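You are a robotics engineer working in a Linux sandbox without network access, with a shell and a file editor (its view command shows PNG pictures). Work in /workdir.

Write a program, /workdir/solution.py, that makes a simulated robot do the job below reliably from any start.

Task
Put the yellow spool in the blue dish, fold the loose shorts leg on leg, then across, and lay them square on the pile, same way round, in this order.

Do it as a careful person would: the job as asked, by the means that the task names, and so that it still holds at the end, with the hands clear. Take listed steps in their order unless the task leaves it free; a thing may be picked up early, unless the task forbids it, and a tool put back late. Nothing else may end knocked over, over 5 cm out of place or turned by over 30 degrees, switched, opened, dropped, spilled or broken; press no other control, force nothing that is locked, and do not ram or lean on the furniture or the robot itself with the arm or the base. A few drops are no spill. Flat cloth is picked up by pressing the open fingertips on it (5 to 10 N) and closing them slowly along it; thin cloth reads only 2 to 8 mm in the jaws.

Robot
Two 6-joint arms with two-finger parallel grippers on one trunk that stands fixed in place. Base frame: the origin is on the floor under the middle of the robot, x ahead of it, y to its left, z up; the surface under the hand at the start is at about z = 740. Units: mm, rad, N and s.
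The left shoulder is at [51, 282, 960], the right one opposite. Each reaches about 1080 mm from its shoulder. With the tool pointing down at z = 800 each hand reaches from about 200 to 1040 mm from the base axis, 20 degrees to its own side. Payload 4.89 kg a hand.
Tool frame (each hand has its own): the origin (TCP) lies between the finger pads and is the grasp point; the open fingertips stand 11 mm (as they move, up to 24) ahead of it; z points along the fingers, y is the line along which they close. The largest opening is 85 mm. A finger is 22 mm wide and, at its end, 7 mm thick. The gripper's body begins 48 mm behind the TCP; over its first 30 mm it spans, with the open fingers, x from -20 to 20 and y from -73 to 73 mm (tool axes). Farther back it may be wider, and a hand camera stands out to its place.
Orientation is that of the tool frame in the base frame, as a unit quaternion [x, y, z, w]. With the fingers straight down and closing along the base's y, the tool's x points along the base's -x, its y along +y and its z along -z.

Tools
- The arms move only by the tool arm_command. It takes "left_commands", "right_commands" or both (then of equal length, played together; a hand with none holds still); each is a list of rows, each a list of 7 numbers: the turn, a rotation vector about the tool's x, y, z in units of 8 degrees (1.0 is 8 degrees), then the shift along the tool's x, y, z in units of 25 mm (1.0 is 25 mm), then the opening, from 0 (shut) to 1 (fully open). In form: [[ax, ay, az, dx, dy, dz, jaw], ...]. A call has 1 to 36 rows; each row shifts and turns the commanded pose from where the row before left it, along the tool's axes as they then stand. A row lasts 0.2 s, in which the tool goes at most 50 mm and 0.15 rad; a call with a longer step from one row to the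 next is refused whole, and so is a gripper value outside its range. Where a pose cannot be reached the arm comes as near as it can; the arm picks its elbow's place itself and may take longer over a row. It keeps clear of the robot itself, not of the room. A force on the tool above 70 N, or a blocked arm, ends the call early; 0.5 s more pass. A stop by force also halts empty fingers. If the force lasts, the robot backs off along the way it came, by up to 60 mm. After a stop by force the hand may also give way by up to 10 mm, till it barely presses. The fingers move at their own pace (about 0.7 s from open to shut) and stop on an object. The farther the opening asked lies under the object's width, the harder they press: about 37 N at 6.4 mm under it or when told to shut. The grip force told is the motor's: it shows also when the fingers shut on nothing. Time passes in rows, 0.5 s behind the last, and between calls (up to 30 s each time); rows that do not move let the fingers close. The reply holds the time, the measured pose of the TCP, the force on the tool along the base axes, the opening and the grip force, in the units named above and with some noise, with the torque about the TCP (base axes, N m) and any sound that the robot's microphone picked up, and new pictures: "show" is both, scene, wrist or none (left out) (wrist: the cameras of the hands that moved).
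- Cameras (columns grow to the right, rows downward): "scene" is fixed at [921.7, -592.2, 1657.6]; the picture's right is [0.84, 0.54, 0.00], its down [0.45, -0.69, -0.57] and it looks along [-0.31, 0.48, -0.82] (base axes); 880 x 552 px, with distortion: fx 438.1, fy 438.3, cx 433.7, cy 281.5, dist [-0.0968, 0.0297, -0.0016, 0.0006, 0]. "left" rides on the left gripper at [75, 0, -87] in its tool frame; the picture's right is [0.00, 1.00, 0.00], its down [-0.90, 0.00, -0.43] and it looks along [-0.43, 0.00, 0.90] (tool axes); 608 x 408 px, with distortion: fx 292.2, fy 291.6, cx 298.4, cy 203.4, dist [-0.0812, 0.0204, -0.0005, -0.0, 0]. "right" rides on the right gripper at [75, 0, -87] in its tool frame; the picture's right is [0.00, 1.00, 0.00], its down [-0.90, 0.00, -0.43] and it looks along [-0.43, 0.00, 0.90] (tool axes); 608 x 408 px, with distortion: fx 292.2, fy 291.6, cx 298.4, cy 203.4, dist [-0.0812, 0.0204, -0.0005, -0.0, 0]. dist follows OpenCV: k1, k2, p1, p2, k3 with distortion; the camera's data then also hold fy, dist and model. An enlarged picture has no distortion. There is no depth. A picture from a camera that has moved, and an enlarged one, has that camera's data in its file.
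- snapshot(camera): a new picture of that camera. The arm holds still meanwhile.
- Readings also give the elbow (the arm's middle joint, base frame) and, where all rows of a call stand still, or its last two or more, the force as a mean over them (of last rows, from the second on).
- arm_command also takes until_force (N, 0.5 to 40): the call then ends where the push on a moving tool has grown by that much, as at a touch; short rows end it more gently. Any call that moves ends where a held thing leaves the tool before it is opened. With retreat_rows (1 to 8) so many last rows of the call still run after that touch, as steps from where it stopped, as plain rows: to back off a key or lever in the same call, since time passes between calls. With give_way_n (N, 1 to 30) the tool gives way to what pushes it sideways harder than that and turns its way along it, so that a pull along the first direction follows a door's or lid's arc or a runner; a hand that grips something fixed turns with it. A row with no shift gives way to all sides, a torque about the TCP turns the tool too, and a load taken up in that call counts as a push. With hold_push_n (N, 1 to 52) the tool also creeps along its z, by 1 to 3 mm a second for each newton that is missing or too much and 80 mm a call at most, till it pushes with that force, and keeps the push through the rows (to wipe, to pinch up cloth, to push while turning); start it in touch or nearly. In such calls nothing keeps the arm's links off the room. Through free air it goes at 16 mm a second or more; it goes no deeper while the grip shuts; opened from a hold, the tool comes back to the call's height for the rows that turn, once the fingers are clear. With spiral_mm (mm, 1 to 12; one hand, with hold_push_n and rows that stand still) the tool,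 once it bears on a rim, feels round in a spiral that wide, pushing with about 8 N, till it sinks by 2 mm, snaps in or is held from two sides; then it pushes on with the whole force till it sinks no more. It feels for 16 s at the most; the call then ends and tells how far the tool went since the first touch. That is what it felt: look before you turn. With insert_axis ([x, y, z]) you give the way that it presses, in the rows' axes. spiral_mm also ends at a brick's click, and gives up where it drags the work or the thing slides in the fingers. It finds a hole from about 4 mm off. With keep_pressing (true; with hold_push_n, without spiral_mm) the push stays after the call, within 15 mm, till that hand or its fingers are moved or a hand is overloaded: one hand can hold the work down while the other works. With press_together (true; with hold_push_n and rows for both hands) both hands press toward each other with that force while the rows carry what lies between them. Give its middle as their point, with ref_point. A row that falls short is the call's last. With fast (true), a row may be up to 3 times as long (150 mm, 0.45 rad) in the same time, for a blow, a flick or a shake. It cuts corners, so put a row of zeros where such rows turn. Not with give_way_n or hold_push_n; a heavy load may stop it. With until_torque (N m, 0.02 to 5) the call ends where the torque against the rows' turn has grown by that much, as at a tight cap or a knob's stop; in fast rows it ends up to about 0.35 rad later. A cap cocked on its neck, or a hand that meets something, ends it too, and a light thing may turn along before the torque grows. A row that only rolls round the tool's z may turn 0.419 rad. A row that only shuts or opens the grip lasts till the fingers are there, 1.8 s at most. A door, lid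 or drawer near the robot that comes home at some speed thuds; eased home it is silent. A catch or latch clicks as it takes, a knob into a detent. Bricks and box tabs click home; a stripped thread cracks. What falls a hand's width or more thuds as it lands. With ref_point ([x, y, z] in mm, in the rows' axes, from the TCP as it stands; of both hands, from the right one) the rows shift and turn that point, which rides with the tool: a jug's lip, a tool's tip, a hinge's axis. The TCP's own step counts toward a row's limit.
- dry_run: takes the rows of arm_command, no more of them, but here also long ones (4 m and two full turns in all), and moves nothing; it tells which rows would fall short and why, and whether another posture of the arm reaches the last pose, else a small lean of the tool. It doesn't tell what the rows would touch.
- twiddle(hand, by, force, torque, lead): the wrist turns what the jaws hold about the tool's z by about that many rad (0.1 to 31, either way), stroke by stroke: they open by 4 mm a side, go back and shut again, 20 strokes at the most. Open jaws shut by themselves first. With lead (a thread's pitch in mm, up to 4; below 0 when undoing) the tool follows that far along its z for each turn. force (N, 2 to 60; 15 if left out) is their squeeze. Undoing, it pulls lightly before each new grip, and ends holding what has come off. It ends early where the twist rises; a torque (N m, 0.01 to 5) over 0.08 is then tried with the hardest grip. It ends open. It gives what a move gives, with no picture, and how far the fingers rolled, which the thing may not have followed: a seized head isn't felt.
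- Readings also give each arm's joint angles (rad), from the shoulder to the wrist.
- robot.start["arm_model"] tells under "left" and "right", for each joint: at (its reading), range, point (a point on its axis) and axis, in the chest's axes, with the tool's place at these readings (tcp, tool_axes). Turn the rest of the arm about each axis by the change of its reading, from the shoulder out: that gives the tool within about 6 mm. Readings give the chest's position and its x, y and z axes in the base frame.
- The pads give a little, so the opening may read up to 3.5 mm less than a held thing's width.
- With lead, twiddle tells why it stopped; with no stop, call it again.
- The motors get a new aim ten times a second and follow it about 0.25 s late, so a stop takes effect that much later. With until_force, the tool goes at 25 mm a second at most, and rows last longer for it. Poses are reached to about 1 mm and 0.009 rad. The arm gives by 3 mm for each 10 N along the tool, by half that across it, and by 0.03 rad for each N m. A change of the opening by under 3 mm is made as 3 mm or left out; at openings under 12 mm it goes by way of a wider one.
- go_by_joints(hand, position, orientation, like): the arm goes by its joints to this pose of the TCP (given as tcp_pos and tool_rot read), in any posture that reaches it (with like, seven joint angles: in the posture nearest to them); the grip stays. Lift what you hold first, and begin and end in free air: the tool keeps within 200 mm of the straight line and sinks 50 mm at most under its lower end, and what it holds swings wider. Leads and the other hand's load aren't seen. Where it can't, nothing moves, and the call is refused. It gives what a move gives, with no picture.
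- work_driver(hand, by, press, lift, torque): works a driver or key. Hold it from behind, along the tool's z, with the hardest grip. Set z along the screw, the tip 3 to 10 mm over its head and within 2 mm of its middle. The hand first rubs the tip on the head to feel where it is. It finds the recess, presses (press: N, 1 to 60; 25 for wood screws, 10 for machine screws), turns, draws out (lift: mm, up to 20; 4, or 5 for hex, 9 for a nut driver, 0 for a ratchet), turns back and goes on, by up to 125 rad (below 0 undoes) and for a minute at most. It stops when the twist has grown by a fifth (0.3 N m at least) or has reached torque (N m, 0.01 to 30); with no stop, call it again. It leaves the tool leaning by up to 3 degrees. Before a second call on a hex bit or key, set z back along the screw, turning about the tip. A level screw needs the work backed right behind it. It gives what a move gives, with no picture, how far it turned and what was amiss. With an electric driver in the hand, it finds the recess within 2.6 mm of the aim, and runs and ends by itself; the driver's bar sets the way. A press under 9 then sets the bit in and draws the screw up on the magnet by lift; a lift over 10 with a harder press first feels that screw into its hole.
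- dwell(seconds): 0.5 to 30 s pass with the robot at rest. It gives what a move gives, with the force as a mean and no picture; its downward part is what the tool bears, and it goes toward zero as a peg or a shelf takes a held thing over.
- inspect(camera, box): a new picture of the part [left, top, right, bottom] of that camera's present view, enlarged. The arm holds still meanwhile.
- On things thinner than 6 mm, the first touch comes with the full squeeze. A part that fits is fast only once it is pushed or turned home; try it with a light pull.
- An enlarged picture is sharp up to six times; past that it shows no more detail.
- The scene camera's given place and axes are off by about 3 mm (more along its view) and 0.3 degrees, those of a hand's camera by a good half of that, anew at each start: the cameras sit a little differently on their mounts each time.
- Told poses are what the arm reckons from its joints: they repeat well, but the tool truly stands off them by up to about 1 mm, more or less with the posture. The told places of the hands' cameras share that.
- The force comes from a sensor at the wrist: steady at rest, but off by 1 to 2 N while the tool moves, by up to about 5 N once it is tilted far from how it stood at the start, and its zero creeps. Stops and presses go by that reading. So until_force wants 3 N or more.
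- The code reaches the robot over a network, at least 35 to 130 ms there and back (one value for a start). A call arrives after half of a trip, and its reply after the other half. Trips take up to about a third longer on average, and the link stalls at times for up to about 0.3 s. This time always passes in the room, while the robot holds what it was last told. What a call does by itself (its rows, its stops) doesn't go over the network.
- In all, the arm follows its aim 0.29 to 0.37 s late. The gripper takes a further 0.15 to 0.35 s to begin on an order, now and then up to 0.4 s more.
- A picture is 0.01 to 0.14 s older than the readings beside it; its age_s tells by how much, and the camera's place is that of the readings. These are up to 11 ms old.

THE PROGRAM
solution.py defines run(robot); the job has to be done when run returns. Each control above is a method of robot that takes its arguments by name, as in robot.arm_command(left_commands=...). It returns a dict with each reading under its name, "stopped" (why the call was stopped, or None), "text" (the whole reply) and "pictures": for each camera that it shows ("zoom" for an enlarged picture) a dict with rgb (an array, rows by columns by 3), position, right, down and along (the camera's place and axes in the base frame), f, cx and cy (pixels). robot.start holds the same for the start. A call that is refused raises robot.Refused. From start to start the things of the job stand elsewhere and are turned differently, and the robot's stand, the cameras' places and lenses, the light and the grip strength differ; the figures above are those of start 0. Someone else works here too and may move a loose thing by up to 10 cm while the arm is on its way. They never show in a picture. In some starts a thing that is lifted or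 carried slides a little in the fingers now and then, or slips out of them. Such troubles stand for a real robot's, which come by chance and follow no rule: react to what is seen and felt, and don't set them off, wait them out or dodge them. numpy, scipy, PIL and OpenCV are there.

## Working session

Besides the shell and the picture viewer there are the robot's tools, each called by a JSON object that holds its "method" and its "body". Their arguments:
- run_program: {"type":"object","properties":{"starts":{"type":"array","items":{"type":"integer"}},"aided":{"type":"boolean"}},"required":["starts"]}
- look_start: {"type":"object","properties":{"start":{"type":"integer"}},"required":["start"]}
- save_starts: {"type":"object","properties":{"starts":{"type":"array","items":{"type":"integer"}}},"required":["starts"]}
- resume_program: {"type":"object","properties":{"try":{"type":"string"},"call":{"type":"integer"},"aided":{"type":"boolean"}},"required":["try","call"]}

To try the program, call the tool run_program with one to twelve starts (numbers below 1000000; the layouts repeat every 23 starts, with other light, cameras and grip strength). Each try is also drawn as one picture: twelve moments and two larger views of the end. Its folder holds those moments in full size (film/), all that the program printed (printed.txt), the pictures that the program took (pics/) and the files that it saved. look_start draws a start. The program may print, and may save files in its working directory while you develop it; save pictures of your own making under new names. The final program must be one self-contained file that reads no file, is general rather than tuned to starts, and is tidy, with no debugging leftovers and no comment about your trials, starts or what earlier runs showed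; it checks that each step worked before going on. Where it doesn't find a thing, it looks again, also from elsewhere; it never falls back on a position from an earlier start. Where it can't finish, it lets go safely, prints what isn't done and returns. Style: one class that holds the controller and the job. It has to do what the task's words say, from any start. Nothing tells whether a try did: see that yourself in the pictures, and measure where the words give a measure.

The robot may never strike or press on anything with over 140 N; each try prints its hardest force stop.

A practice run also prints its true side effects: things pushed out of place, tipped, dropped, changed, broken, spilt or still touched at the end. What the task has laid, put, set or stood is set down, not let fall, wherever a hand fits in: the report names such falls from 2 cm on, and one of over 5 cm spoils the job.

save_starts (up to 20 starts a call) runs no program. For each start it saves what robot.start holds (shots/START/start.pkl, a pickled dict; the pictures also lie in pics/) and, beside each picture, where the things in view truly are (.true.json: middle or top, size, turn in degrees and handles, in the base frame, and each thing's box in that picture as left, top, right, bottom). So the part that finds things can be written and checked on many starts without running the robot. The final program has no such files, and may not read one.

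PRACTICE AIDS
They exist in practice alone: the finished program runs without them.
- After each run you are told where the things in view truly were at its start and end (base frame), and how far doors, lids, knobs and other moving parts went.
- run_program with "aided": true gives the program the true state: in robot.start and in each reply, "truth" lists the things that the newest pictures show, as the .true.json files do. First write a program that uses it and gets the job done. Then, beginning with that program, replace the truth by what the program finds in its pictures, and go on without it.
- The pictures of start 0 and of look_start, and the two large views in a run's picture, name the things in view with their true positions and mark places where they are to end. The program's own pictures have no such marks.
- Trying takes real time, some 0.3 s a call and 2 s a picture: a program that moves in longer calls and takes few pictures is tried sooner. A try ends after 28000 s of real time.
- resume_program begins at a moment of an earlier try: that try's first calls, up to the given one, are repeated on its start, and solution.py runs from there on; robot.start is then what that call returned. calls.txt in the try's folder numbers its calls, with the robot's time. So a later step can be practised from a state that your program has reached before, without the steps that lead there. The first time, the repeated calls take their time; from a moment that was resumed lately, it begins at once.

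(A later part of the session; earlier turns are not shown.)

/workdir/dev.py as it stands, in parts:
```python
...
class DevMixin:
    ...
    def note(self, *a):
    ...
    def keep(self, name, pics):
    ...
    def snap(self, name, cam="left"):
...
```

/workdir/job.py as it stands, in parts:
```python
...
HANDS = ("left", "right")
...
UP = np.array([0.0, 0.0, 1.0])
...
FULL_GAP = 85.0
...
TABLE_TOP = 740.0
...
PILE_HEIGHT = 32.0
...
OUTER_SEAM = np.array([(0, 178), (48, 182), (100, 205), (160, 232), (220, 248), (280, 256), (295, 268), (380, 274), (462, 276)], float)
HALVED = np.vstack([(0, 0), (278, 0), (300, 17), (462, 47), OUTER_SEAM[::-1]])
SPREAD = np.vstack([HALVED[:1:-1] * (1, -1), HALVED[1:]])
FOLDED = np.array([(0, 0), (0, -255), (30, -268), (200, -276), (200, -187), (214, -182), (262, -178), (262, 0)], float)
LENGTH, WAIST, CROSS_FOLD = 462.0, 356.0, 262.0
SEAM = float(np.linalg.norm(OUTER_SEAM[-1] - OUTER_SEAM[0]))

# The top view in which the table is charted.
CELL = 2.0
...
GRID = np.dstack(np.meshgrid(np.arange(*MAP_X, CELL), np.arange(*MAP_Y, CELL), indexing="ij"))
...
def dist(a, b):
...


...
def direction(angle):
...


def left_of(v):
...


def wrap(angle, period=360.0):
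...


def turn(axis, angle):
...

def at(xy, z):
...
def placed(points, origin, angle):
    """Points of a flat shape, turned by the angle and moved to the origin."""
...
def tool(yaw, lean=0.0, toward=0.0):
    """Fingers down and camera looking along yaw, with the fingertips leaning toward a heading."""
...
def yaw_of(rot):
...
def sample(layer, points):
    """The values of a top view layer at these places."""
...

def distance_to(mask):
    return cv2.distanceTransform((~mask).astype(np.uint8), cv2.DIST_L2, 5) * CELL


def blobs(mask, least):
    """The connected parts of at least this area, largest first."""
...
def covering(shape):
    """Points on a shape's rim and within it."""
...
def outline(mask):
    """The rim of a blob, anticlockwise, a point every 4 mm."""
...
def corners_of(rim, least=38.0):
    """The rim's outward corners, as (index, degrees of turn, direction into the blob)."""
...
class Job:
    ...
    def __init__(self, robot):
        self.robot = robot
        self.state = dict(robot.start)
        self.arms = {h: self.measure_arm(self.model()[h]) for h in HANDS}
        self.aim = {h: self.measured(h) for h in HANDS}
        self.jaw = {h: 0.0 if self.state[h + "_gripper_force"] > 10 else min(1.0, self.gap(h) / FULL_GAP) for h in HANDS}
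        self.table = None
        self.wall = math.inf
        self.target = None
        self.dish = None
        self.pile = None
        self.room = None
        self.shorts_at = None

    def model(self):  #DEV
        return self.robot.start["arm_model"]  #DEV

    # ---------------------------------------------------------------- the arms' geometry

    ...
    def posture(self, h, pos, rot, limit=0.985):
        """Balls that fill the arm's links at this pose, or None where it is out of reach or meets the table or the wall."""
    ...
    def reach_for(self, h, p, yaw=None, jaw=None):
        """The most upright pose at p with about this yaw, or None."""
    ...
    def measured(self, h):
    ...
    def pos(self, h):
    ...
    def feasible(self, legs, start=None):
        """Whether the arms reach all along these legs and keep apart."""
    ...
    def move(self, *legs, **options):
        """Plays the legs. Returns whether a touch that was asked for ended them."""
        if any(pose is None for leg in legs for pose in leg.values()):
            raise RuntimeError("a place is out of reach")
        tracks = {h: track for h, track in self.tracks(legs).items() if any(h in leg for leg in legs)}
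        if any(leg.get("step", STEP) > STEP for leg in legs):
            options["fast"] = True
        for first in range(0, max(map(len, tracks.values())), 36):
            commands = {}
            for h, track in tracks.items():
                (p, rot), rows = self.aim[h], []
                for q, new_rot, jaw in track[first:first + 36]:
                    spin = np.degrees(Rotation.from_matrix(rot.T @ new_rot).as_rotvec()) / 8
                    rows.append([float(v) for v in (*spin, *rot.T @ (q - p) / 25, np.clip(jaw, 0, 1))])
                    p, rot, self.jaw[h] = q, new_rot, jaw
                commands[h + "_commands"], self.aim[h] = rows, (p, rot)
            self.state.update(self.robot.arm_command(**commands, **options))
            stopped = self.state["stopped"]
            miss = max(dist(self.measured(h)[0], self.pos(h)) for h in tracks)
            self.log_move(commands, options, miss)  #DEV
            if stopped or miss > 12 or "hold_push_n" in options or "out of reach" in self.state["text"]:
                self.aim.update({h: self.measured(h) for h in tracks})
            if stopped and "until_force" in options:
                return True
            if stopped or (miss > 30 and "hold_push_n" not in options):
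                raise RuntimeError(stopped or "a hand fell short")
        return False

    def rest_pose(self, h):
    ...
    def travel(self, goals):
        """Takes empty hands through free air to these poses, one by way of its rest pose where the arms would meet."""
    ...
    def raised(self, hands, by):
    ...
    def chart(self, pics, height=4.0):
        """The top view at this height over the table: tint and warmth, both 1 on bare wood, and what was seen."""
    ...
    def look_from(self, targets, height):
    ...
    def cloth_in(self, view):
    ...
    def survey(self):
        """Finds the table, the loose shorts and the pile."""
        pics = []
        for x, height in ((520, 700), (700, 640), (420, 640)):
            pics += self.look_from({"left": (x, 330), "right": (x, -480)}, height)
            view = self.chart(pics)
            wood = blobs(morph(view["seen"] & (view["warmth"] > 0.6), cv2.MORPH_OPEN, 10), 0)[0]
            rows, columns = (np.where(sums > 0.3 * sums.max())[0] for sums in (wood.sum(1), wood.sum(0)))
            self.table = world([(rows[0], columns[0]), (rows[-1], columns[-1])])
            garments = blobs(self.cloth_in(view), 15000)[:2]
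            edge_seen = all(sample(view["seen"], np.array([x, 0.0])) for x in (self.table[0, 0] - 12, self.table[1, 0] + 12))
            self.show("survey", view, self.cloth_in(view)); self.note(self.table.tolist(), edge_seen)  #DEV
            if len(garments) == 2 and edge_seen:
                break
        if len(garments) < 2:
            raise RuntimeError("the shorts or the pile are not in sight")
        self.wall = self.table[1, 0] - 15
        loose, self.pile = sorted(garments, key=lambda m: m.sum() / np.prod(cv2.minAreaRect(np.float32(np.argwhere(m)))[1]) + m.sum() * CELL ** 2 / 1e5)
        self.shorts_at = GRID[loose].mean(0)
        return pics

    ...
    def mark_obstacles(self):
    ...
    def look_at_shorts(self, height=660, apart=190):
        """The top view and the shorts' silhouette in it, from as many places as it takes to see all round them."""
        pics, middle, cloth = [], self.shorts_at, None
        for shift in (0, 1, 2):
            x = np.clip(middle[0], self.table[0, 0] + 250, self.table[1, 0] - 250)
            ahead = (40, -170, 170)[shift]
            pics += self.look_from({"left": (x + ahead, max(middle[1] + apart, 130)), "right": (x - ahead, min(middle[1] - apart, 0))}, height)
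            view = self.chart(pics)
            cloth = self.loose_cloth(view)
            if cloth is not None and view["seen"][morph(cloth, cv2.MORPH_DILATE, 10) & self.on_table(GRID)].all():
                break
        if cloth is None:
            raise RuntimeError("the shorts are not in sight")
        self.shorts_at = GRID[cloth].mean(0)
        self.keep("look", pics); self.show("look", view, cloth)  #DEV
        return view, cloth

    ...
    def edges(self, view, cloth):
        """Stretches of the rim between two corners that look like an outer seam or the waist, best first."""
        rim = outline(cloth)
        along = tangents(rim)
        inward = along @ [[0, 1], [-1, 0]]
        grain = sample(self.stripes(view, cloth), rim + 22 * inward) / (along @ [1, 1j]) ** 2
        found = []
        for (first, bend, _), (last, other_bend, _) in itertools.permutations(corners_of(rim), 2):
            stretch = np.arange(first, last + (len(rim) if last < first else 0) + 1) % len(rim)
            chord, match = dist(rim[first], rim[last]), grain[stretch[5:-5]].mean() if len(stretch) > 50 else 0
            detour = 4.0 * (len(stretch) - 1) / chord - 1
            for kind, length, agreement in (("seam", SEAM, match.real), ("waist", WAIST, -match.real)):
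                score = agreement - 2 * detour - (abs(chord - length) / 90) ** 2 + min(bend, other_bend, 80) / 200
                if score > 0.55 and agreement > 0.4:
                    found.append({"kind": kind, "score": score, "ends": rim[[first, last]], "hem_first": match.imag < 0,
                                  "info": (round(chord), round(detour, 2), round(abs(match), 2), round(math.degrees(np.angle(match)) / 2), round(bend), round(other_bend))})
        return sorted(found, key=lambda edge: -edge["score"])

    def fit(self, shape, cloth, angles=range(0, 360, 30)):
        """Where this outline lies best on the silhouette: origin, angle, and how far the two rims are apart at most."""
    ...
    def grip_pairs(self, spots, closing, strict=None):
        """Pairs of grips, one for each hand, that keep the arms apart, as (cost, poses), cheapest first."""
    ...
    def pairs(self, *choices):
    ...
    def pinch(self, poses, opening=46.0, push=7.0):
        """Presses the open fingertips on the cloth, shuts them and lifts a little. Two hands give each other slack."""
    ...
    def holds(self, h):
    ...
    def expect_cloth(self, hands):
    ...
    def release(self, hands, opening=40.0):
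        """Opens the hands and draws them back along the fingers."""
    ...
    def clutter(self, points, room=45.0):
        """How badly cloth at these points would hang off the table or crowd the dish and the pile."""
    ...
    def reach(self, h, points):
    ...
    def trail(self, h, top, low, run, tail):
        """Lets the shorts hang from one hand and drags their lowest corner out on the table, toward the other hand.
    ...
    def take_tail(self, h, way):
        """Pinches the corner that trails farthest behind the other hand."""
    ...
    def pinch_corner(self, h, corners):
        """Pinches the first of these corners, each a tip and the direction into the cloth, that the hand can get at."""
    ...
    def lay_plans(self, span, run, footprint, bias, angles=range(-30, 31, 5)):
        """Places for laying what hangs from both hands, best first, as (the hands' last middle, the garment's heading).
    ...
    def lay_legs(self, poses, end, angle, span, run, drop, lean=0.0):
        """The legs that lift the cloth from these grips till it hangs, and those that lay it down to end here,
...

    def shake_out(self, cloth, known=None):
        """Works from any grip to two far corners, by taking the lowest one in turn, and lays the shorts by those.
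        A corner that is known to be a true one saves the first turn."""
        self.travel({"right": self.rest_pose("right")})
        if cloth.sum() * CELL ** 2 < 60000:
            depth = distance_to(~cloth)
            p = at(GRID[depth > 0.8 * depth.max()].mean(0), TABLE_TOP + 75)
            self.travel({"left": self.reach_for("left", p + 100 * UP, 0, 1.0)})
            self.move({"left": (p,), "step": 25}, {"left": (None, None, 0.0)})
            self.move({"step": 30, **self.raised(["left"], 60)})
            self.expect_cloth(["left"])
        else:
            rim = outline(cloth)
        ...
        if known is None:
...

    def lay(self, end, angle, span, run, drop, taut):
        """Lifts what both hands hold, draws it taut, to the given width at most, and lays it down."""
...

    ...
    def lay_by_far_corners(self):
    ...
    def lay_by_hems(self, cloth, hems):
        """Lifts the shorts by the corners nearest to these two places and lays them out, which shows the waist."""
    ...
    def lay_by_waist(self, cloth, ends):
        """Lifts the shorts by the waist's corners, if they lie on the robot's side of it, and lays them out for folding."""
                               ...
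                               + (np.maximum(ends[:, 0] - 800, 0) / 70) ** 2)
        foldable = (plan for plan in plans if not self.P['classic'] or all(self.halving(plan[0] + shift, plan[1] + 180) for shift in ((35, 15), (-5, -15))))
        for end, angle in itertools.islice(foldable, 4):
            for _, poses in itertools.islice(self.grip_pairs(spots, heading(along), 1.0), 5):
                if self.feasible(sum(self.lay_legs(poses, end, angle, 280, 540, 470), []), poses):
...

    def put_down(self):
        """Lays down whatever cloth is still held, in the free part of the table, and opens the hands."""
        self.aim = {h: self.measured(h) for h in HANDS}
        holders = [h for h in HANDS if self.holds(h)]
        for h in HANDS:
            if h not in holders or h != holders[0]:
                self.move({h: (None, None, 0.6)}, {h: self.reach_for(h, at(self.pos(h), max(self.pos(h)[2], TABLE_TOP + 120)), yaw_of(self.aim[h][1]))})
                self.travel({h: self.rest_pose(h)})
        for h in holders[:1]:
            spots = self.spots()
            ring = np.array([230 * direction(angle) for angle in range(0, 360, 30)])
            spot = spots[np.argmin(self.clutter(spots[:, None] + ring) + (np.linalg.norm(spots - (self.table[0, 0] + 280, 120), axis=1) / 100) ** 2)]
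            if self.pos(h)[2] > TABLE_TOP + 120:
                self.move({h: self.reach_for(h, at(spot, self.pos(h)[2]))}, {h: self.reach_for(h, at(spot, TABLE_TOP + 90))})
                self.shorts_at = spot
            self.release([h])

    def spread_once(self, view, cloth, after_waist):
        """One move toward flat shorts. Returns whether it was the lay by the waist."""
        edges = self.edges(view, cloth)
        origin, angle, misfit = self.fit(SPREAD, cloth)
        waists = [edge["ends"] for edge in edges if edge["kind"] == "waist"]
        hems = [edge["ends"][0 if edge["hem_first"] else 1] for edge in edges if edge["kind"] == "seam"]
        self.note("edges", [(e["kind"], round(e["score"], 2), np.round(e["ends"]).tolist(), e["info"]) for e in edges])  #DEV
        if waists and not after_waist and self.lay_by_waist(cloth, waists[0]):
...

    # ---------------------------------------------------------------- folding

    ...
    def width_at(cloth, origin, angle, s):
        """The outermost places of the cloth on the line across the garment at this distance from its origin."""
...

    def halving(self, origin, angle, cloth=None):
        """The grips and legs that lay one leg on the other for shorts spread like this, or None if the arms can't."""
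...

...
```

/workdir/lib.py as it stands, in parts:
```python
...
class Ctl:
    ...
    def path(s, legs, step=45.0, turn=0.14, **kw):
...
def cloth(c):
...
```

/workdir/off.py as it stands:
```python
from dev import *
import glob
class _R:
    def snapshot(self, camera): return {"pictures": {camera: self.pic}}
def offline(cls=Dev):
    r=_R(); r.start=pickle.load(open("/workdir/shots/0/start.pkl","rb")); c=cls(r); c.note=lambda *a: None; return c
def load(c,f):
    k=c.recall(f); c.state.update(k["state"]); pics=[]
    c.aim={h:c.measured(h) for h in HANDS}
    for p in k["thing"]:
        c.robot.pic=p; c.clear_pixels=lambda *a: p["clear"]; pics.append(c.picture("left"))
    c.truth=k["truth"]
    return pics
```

View /workdir/v/s.jpg

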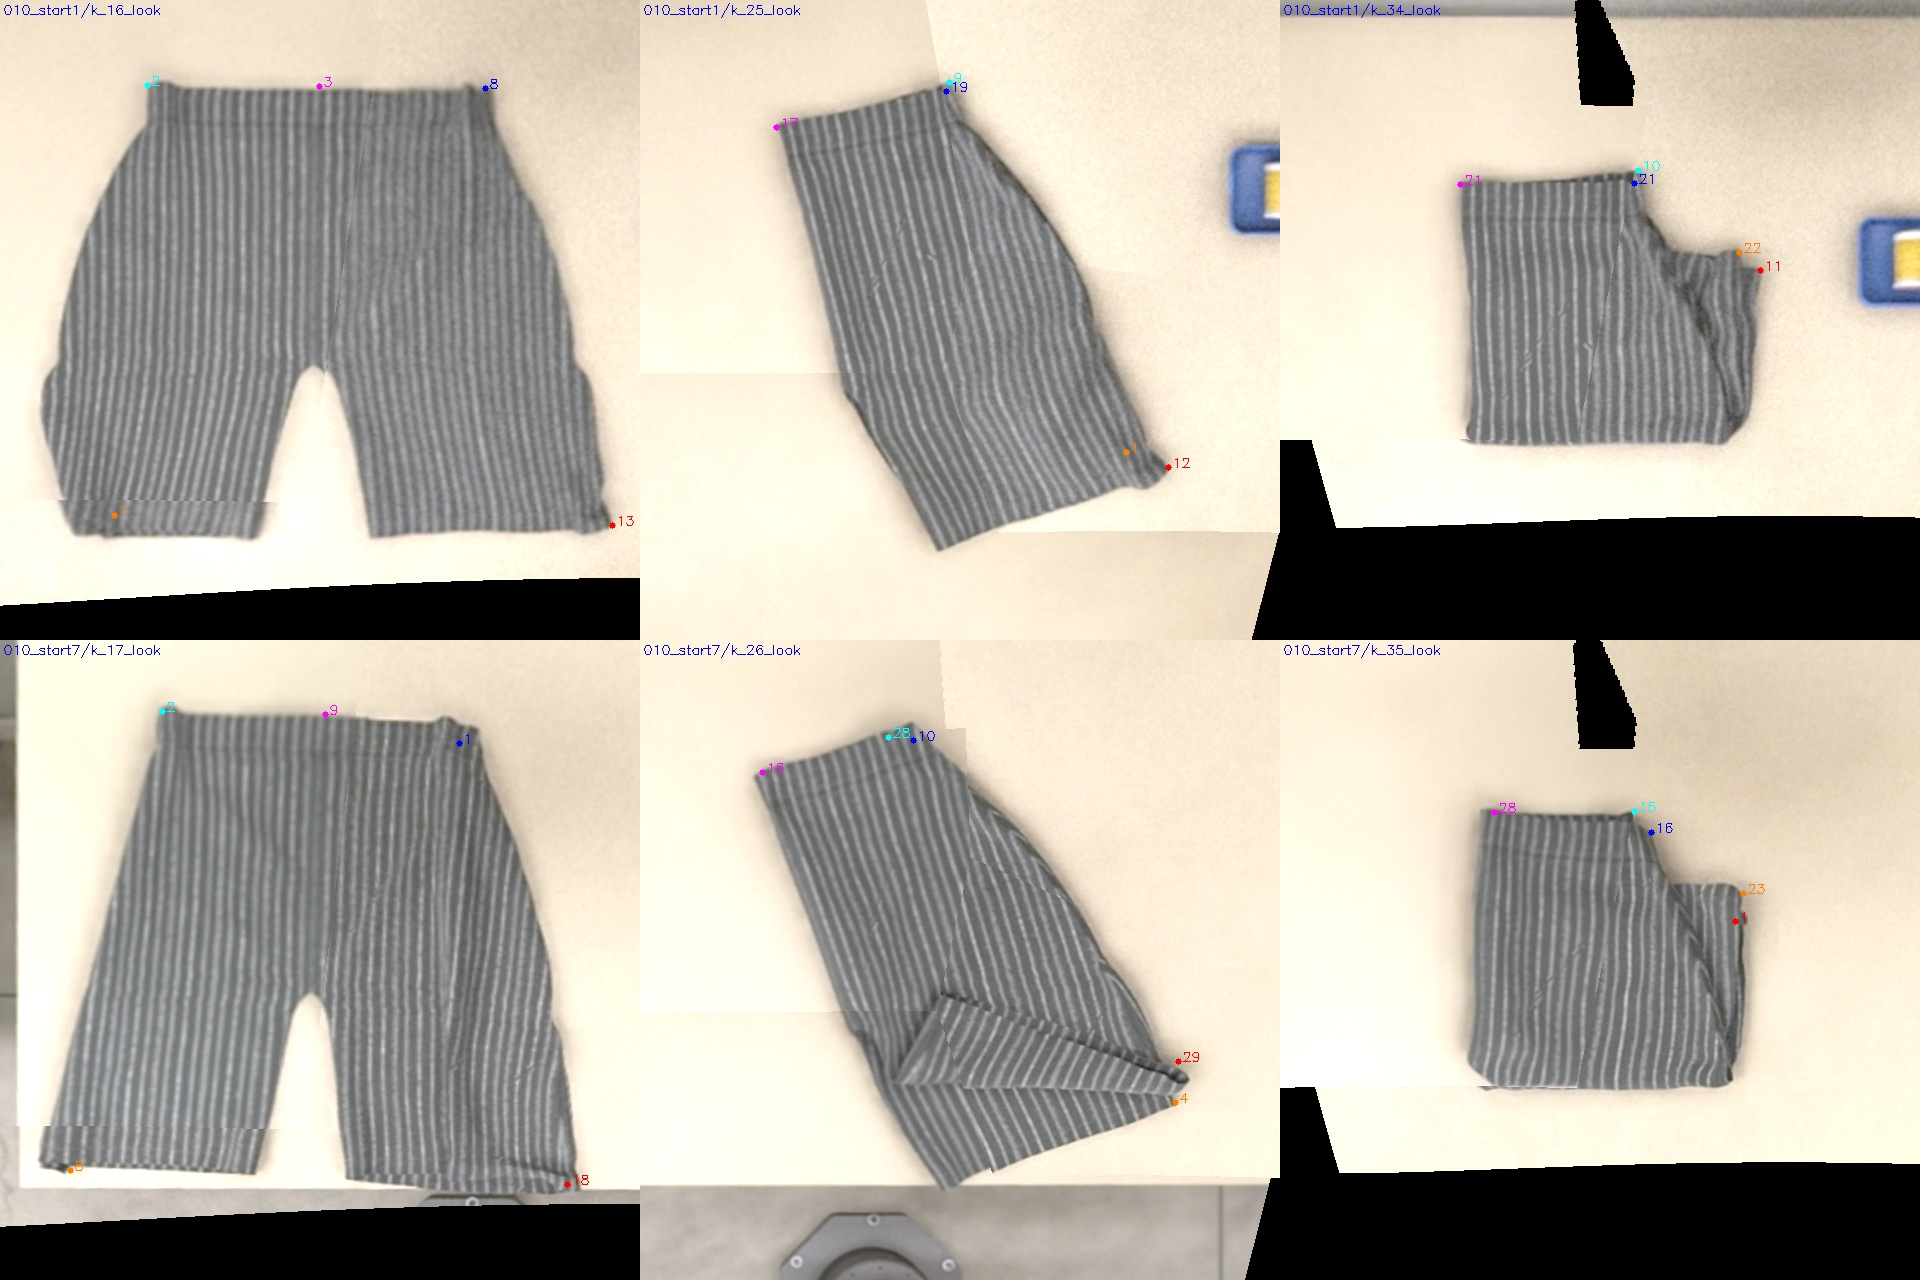

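```bash
cd /workdir && cat > v/p.py <<'E'
import sys; sys.path.insert(0,"/workdir")
from off import *
im=np.zeros((760,760,3),np.uint8); R=[]
for f in sorted(glob.glob("/workdir/runs/006*/k_03_pile.pkl")+glob.glob("/workdir/runs/010*/k_0?_pile.pkl")):
    c=offline(); pics=load(c,f); c.table=np.array([[200,-1300],[1200,700.]])
    tr=[x for x in c.truth if x["name"].startswith("folded")][0]
    view=c.chart(pics,PILE_HEIGHT); C=np.array(tr["centre"][:2]); A=tr["yaw"]+90
    m=min(blobs(c.cloth_in(view),15000),key=lambda m:dist(GRID[m].mean(0),C))
    rim=placed(outline(m)-C,(0,0),-A); R.append(rim)
    o,a,mis=c.fit(FOLDED,m)
    print(f[14:28],{k:v for k,v in tr.items() if k not in("name","box")} if len(R)==1 else tr["size"],"u",rim[:,0].min().round(),rim[:,0].max().round(),"v",rim[:,1].min().round(),rim[:,1].max().round(),placed(o-C,(0,0),-A),round(wrap(a-A),1),round(mis))
    cv2.polylines(im,[np.int32(380-2*rim[:,::-1])],True,tuple(int(x) for x in np.random.randint(90,255,3)),1)
for k in range(-180,181,20):
    cv2.line(im,(380-2*k,0),(380-2*k,12),(255,255,255)); cv2.putText(im,str(k),(368-2*k,24),0,0.35,(255,255,255)); cv2.line(im,(0,380-2*k),(12,380-2*k),(255,255,255)); cv2.putText(im,str(k),(14,384-2*k),0,0.35,(255,255,255))
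cv2.imwrite("/workdir/v/s.jpg",im)
E
python3 v/p.py
```

```text
006_start1/k_0 {'centre': [435.0, -541.0, 764.0], 'size': [317.0, 278.0, 16.0], 'yaw': -82.0, 'tilt': 0, 'foot_top_z': [756.0, 772.0]} u -138.0 132.0 v -148.0 150.0 [-126.6  149.6] -2.9 15
006_start10/k_ [317.0, 278.0, 16.0] u -142.0 133.0 v -152.0 150.0 [-125.9  149.5] -3.6 17
006_start12/k_ [317.0, 278.0, 16.0] u -136.0 134.0 v -148.0 150.0 [-131.4  141.8] -0.4 15
006_start17/k_ [317.0, 278.0, 16.0] u -140.0 132.0 v -150.0 150.0 [-126.5  148. ] -3.1 16
006_start19/k_ [317.0, 278.0, 16.0] u -138.0 134.0 v -148.0 150.0 [-130.8  143.9] -0.9 15
006_start2/k_0 [317.0, 278.0, 16.0] u -140.0 133.0 v -148.0 152.0 [-126.6  150.8] -2.9 16
006_start21/k_ [317.0, 278.0, 16.0] u -139.0 134.0 v -150.0 150.0 [-127.3  147.5] -2.9 15
006_start22/k_ [317.0, 278.0, 16.0] u -141.0 133.0 v -149.0 152.0 [-129.9  147.3] -1.9 16
006_start3/k_0 [317.0, 278.0, 16.0] u -143.0 128.0 v -148.0 151.0 [-130.7  148.8] -2.9 14
006_start6/k_0 [317.0, 278.0, 16.0] u -143.0 131.0 v -151.0 149.0 [-133.4  142.8] -1.1 17
006_start7/k_0 [317.0, 278.0, 16.0] u -144.0 132.0 v -148.0 154.0 [-132.   149.1] -2.3 16
006_start8/k_0 [317.0, 278.0, 16.0] u -140.0 135.0 v -147.0 154.0 [-126.   151.3] -3.1 16
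010_start0/k_0 [317.0, 278.0, 16.0] u -137.0 135.0 v -148.0 152.0 [-125.5  148.6] -2.7 14
010_start1/k_0 [317.0, 278.0, 16.0] u -138.0 132.0 v -148.0 150.0 [-127.5  148.3] -2.5 15
010_start10/k_ [317.0, 278.0, 16.0] u -142.0 133.0 v -153.0 150.0 [-127.4  149.4] -3.3 18
010_start6/k_0 [317.0, 278.0, 16.0] u -144.0 131.0 v -151.0 149.0 [-133.9  143.1] -1.2 17
010_start7/k_0 [317.0, 278.0, 16.0] u -145.0 132.0 v -148.0 155.0 [-131.6  150. ] -2.5 17
010_start8/k_0 [317.0, 278.0, 16.0] u -141.0 134.0 v -147.0 155.0 [-127.   154.1] -2.8 19
```

View /workdir/v/s.jpg

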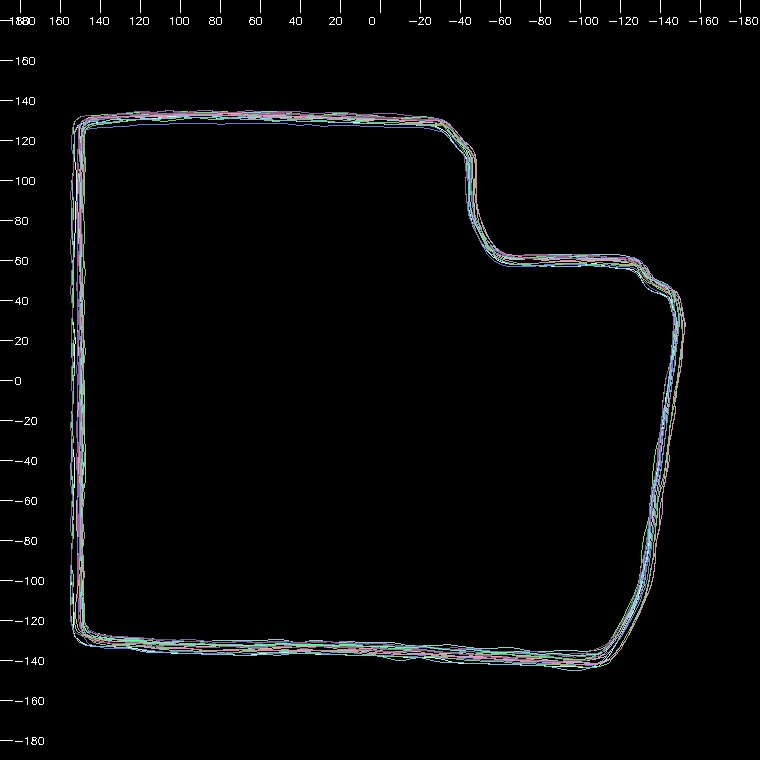

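```bash
cd /workdir && cp job.py v/job_old.py && python3 - <<'E'
s=open('job.py').read()
def rep(a,b,n=1):
    global s
    assert s.count(a)==n,(a,s.count(a)); s=s.replace(a,b)
rep('''FOLDED = np.array([(0, 0), (0, -255), (30, -268), (200, -276), (200, -187), (214, -182), (262, -178), (262, 0)], float)
LENGTH, WAIST, CROSS_FOLD = 462.0, 356.0, 262.0
''','''FOLDED = np.array([(0, 0), (-7, -262), (25, -282), (172, -301), (192, -280), (194, -208), (245, -196), (262, -182), (264, 0)], float)
WAIST, CROSS_FOLD, FOLDED_LENGTH = 356.0, 274.0, 264.0
WIDEST_SLIT = 40.0
''')
rep('''        self.shorts_at = None

''','''        self.shorts_at = None
        self.bare_pile = None
        self.shakes = 0
        self.stage = LOOSE

''')
rep('''SEAM = float(np.linalg.norm(OUTER_SEAM[-1] - OUTER_SEAM[0]))
''','''SEAM = float(np.linalg.norm(OUTER_SEAM[-1] - OUTER_SEAM[0]))
LOOSE, LAID_BY_WAIST, FOLDED_ONCE, FOLDED_TWICE, ON_PILE = range(5)
''')
rep('''            self.state.update(self.robot.arm_command(**commands, **options))
''','''            try:
                self.state.update(self.robot.arm_command(**commands, **options))
            except self.robot.Refused as refusal:
                raise RuntimeError(f"a move was refused: {refusal}") from refusal
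''')
rep('''        if cloth is None:
            raise RuntimeError("the shorts are not in sight")
        self.shorts_at = GRID[cloth].mean(0)
''','''        if cloth is None:
            return view, None
        self.shorts_at = GRID[cloth].mean(0)
''')
# shake_out
a=s.index("    def shake_out("); b=s.index("    def lay(self")
s=s[:a]+'''    def shake_out(self, cloth):
        """Works from any grip to two far corners, by taking the lowest one in turn, and lays the shorts by those.
        Each new shake begins at another place."""
        self.travel({"right": self.rest_pose("right")})
        self.shakes += 1
        if area_of(cloth) < 60000 and self.shakes % 2:
            depth = distance_to(~cloth)
            p = at(GRID[depth > 0.8 * depth.max()].mean(0), TABLE_TOP + 75)
            self.travel({"left": self.reach_for("left", p + 100 * UP, 0, 1.0)})
            self.move({"left": (p,), "step": 25}, {"left": (None, None, 0.0)})
            self.move({"step": 30, **self.raised(["left"], 60)})
            self.expect_cloth(["left"])
        else:
            rim = outline(cloth)
            tips = [(rim[i], inward) for i, _, inward in sorted(corners_of(rim, 25), key=lambda c: dist(rim[c[0]], self.shorts_at))]
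            skip = (self.shakes - 2) % max(len(tips), 1)
            self.pinch_corner("left", tips[skip:] + tips[:skip])
        self.take_tail("right", self.trail("left", *((570, 190, 660, 400) if self.shakes == 1 else (640, 250, 620, 400))))
        self.move({"left": (None, None, 0.7), **self.raised(["right"], 40)}, self.raised(HANDS, 60))
        self.take_tail("left", self.trail("right", 680, 340, 560, 440))
        self.lay_by_far_corners()

'''+s[b:]
rep('''def distance_to(mask):''','''def area_of(mask):
    return mask.sum() * CELL ** 2


def distance_to(mask):''')
rep("+ m.sum() * CELL ** 2 / 1e5)","+ area_of(m) / 1e5)")
rep('''        foldable = (plan for plan in plans if not self.P['classic'] or all(self.halving(plan[0] + shift, plan[1] + 180) for shift in ((35, 15), (-5, -15))))
        for end, angle in itertools.islice(foldable, 4):
''','''        for end, angle in plans[:4]:
''')
a=s.index("    def put_down("); b=s.index("    def spread_once(")
s=s[:a]+'''    def put_down(self):
        """Lays down whatever cloth is still held, in the free part of the table, and opens the hands."""
        self.aim = {h: self.measured(h) for h in HANDS}
        holders = [h for h in HANDS if self.holds(h)]
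        if all(self.pos(h)[2] < TABLE_TOP + 120 for h in holders):
            self.release(holders)
            holders = []
        for h in HANDS:
            if h not in holders[:1]:
                self.move({h: (None, None, 0.6)}, {h: self.reach_for(h, at(self.pos(h), max(self.pos(h)[2], TABLE_TOP + 160)), yaw_of(self.aim[h][1])) or ()})
        self.travel({h: self.rest_pose(h) for h in HANDS if h not in holders[:1]})
        for h in holders[:1]:
            self.carry_to_free_place(h)

    def carry_to_free_place(self, h):
        spots = self.spots()
        ring = np.array([230 * direction(angle) for angle in range(0, 360, 30)])
        cost = self.clutter(spots[:, None] + ring) + (np.linalg.norm(spots - (self.table[0, 0] + 280, 120), axis=1) / 100) ** 2
        self.shorts_at = spots[cost.argmin()]
        above = self.pos(h)[:2] + 0.15 * (self.shorts_at - self.pos(h)[:2])
        self.move(*({h: self.reach_for(h, at(place, TABLE_TOP + height))} for place, height in ((above, 600), (self.shorts_at, 600), (self.shorts_at, 50))))
        self.release([h])

'''+s[b:]
a=s.index("    def spread_once("); b=s.index("    # ---------------------------------------------------------------- folding")
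s=s[:a]+'''    def spread_once(self, view, cloth):
        """One move toward flat shorts."""
        edges = self.edges(view, cloth)
        origin, angle, misfit = self.fit(SPREAD, cloth)
        waists = [edge["ends"] for edge in edges if edge["kind"] == "waist"]
        hems = [edge["ends"][0 if edge["hem_first"] else 1] for edge in edges if edge["kind"] == "seam"]
        self.note("edges", [(e["kind"], round(e["score"], 2), np.round(e["ends"]).tolist()) for e in edges])  #DEV
        fresh, self.stage = self.stage != LAID_BY_WAIST, LOOSE
        if waists and fresh and self.lay_by_waist(cloth, waists[0]):
            self.stage = LAID_BY_WAIST
            return
        if misfit < 90:
            hems = placed(OUTER_SEAM[-1] * [(1, 1), (1, -1)], origin, angle)
        elif hems:
            rim = outline(cloth)
            hems = [hems[0], rim[np.linalg.norm(rim - hems[0], axis=1).argmax()]]
        if len(hems) < 2 or not self.lay_by_hems(cloth, hems):
            self.shake_out(cloth)

'''+s[b:]
rep('''"hem_first": match.imag < 0,
                                  "info": (round(chord), round(detour, 2), round(abs(match), 2), round(math.degrees(np.angle(match)) / 2), round(bend), round(other_bend))})''','''"hem_first": match.imag < 0})''')
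a=s.index("    def halving(")
s=s[:a]+'''    def fold(self, spots, closing, openings, drop, footprint, bias, angles):
        """Lifts the shorts at two spots on a fold's line, so that both sides hang, and lays them down doubled.
        Returns False, with nothing touched, where the arms can't."""
        span, run = dist(*spots.values()), -drop - 40
        grips = [poses for _, poses in itertools.islice(self.grip_pairs(spots, closing), 4)]
        for lean, (end, angle), poses in itertools.product((32, 20, 10, 0), self.lay_plans(span, run, footprint, bias, angles)[:12], grips):
            if self.feasible(sum(self.lay_legs(poses, end, angle, span, run, drop, lean), []), poses):
                self.note("fold", end, angle, lean, {h: (np.round(p), round(yaw_of(r)), round(math.degrees(math.acos(min(1, -r[2, 2]))))) for h, (p, r) in poses.items()})  #DEV
                self.pinch(poses, openings)
                lift, down = self.lay_legs(self.aim, end, angle, span, run, drop, lean)
                self.move(*lift)
                self.snap("hung", "scene")  #DEV
                self.expect_cloth(HANDS)
                self.move(*down)
                self.release(HANDS, max(map(self.gap, HANDS)) + 18)
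                self.shorts_at = placed(footprint.mean(0), end, angle)
                return True
        return False

    def fold_leg_on_leg(self, cloth, origin, angle):
        """Folds between the waist's middle and a place just below the crotch, where one hand can take both legs."""
        crotch, slit = placed((262, 0), origin, angle), 0
        for s in np.arange(270, 330, 4.0):
            line = placed([(s, t) for t in np.arange(-90, 90, 1.0)], origin, angle)
            bare = line[~sample(cloth, line)]
            if len(bare) > WIDEST_SLIT:
                break
            if len(bare):
                crotch, slit = bare.mean(0), len(bare)
        waist = self.width_at(cloth, origin, angle, 25).mean(0)
        self.note("bridge", dist(waist, crotch) + 25, slit)  #DEV
        footprint = (covering(HALVED) * (-1, 1) + (dist(waist, crotch) / 2 + 25, 0))[:, ::-1]
        return self.fold({"left": waist, "right": crotch}, angle + 90, (46, min(FULL_GAP, slit + 50)), 280, footprint,
                         lambda ends, angle: (np.linalg.norm(ends - (620, 140), axis=1) / 120) ** 2 + ((angle + 75) / 15) ** 2, range(-90, -44, 5))

    def fold_across(self, cloth, origin, angle):
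        across, ends = left_of(direction(angle)), self.width_at(cloth, origin, angle, CROSS_FOLD)
        return self.fold({"left": ends[0] + 28 * across, "right": ends[1] - 34 * across}, angle, 55, 290, covering(FOLDED) + (0, 125),
                         lambda ends, angle: (np.linalg.norm(ends - (520, 0), axis=1) / 120) ** 2 + (angle / 15) ** 2, range(-30, 31, 5))

    # ---------------------------------------------------------------- the pile

    def look_at_pile(self, height):
        """The top view at this height, and the silhouette of the pile with all that lies on it."""
        pics = self.look_from({"right": GRID[self.pile].mean(0)}, 500)
        view = self.chart(pics, height)
        parts = [part for part in blobs(self.cloth_in(view), 15000) if (part & self.pile).any()]
        self.keep("pile", pics)  #DEV
        if not parts:
            raise RuntimeError("the pile is not in sight")
        return view, ndimage.binary_fill_holes(max(parts, key=lambda part: (part & self.pile).sum()))

    def measure_pile(self):
        view, pile = self.look_at_pile(PILE_HEIGHT)
        found = self.lies_like(FOLDED, pile, 25)
        if found:
            self.pile, self.target = pile, found
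            self.mark_obstacles()
        elif self.target is None:
            raise RuntimeError("the pile's edges are not clear")

    def pile_leg(self, tips, yaws, leans, swing, back):
        """The cost and poses that put the fingertips at these places, as near to the wished tilts as the arms allow:
        leaning to the pile's right, swung about the vertical and tipped back over the cloth. None if there are none."""
        angle, choices = self.target[1], []
        for h in HANDS:
            found = []
            for more, tipped in sorted(itertools.product(range(-40, 57, 8), (0, -14, 14, -28, 28)), key=lambda tilt: math.hypot(*tilt)):
                rot = turn(at(direction(angle - 90), 0), back + tipped) @ turn(UP, swing) @ tool(angle + yaws[h], leans[h] + more, angle - 90)
                balls = self.posture(h, tips[h] - 20 * rot[:, 2], rot, 0.991)
                if balls is not None and len(found) < 30:
                    found.append(((more / 16) ** 2 + (tipped / 16) ** 2, (tips[h] - 20 * rot[:, 2], rot), [balls]))
            choices.append(found)
        return next(self.pairs(*choices), None)

    def pile_legs(self, ends, yaws, leans, slant):
        """The cost and legs that lay the hanging bundle on the pile, far edge first, with the fingertips ending at these places.
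        With a slant the far left corner lands first and the right hand last, which spares the left arm's reach."""
        way, cost, legs = direction(self.target[1] + slant), 0.0, []
        first = placed((FOLDED_LENGTH, 0), *self.target) @ way
        for line, clearance in [(first, 45)] + [(line, 0) for line in np.linspace(first, min(end @ way for end in ends.values()), 7)]:
            hang = {h: max(line - ends[h] @ way, 0.0) for h in HANDS}
            free = {h: min(1.0, hang[h] / 120) for h in HANDS}
            tips = {h: at(ends[h] + hang[h] * way, TABLE_TOP + PILE_HEIGHT + 17 * (1 - free[h]) + hang[h] + clearance) for h in HANDS}
            tilts = {h: (leans[h] + min(slant, 28 if h == "left" else 15) * free[h], slant * free[h], 20 * (1 - free[h])) for h in HANDS}
            found = self.pile_leg(tips, yaws, tilts)
            if found is None:
                return math.inf, []
            cost, legs = cost + found[0] / 8, legs + [{"step": 30, **found[1]}]
        return cost, legs
'''
open('job.py','w').write(s)
E
```

```text
(no output)
```

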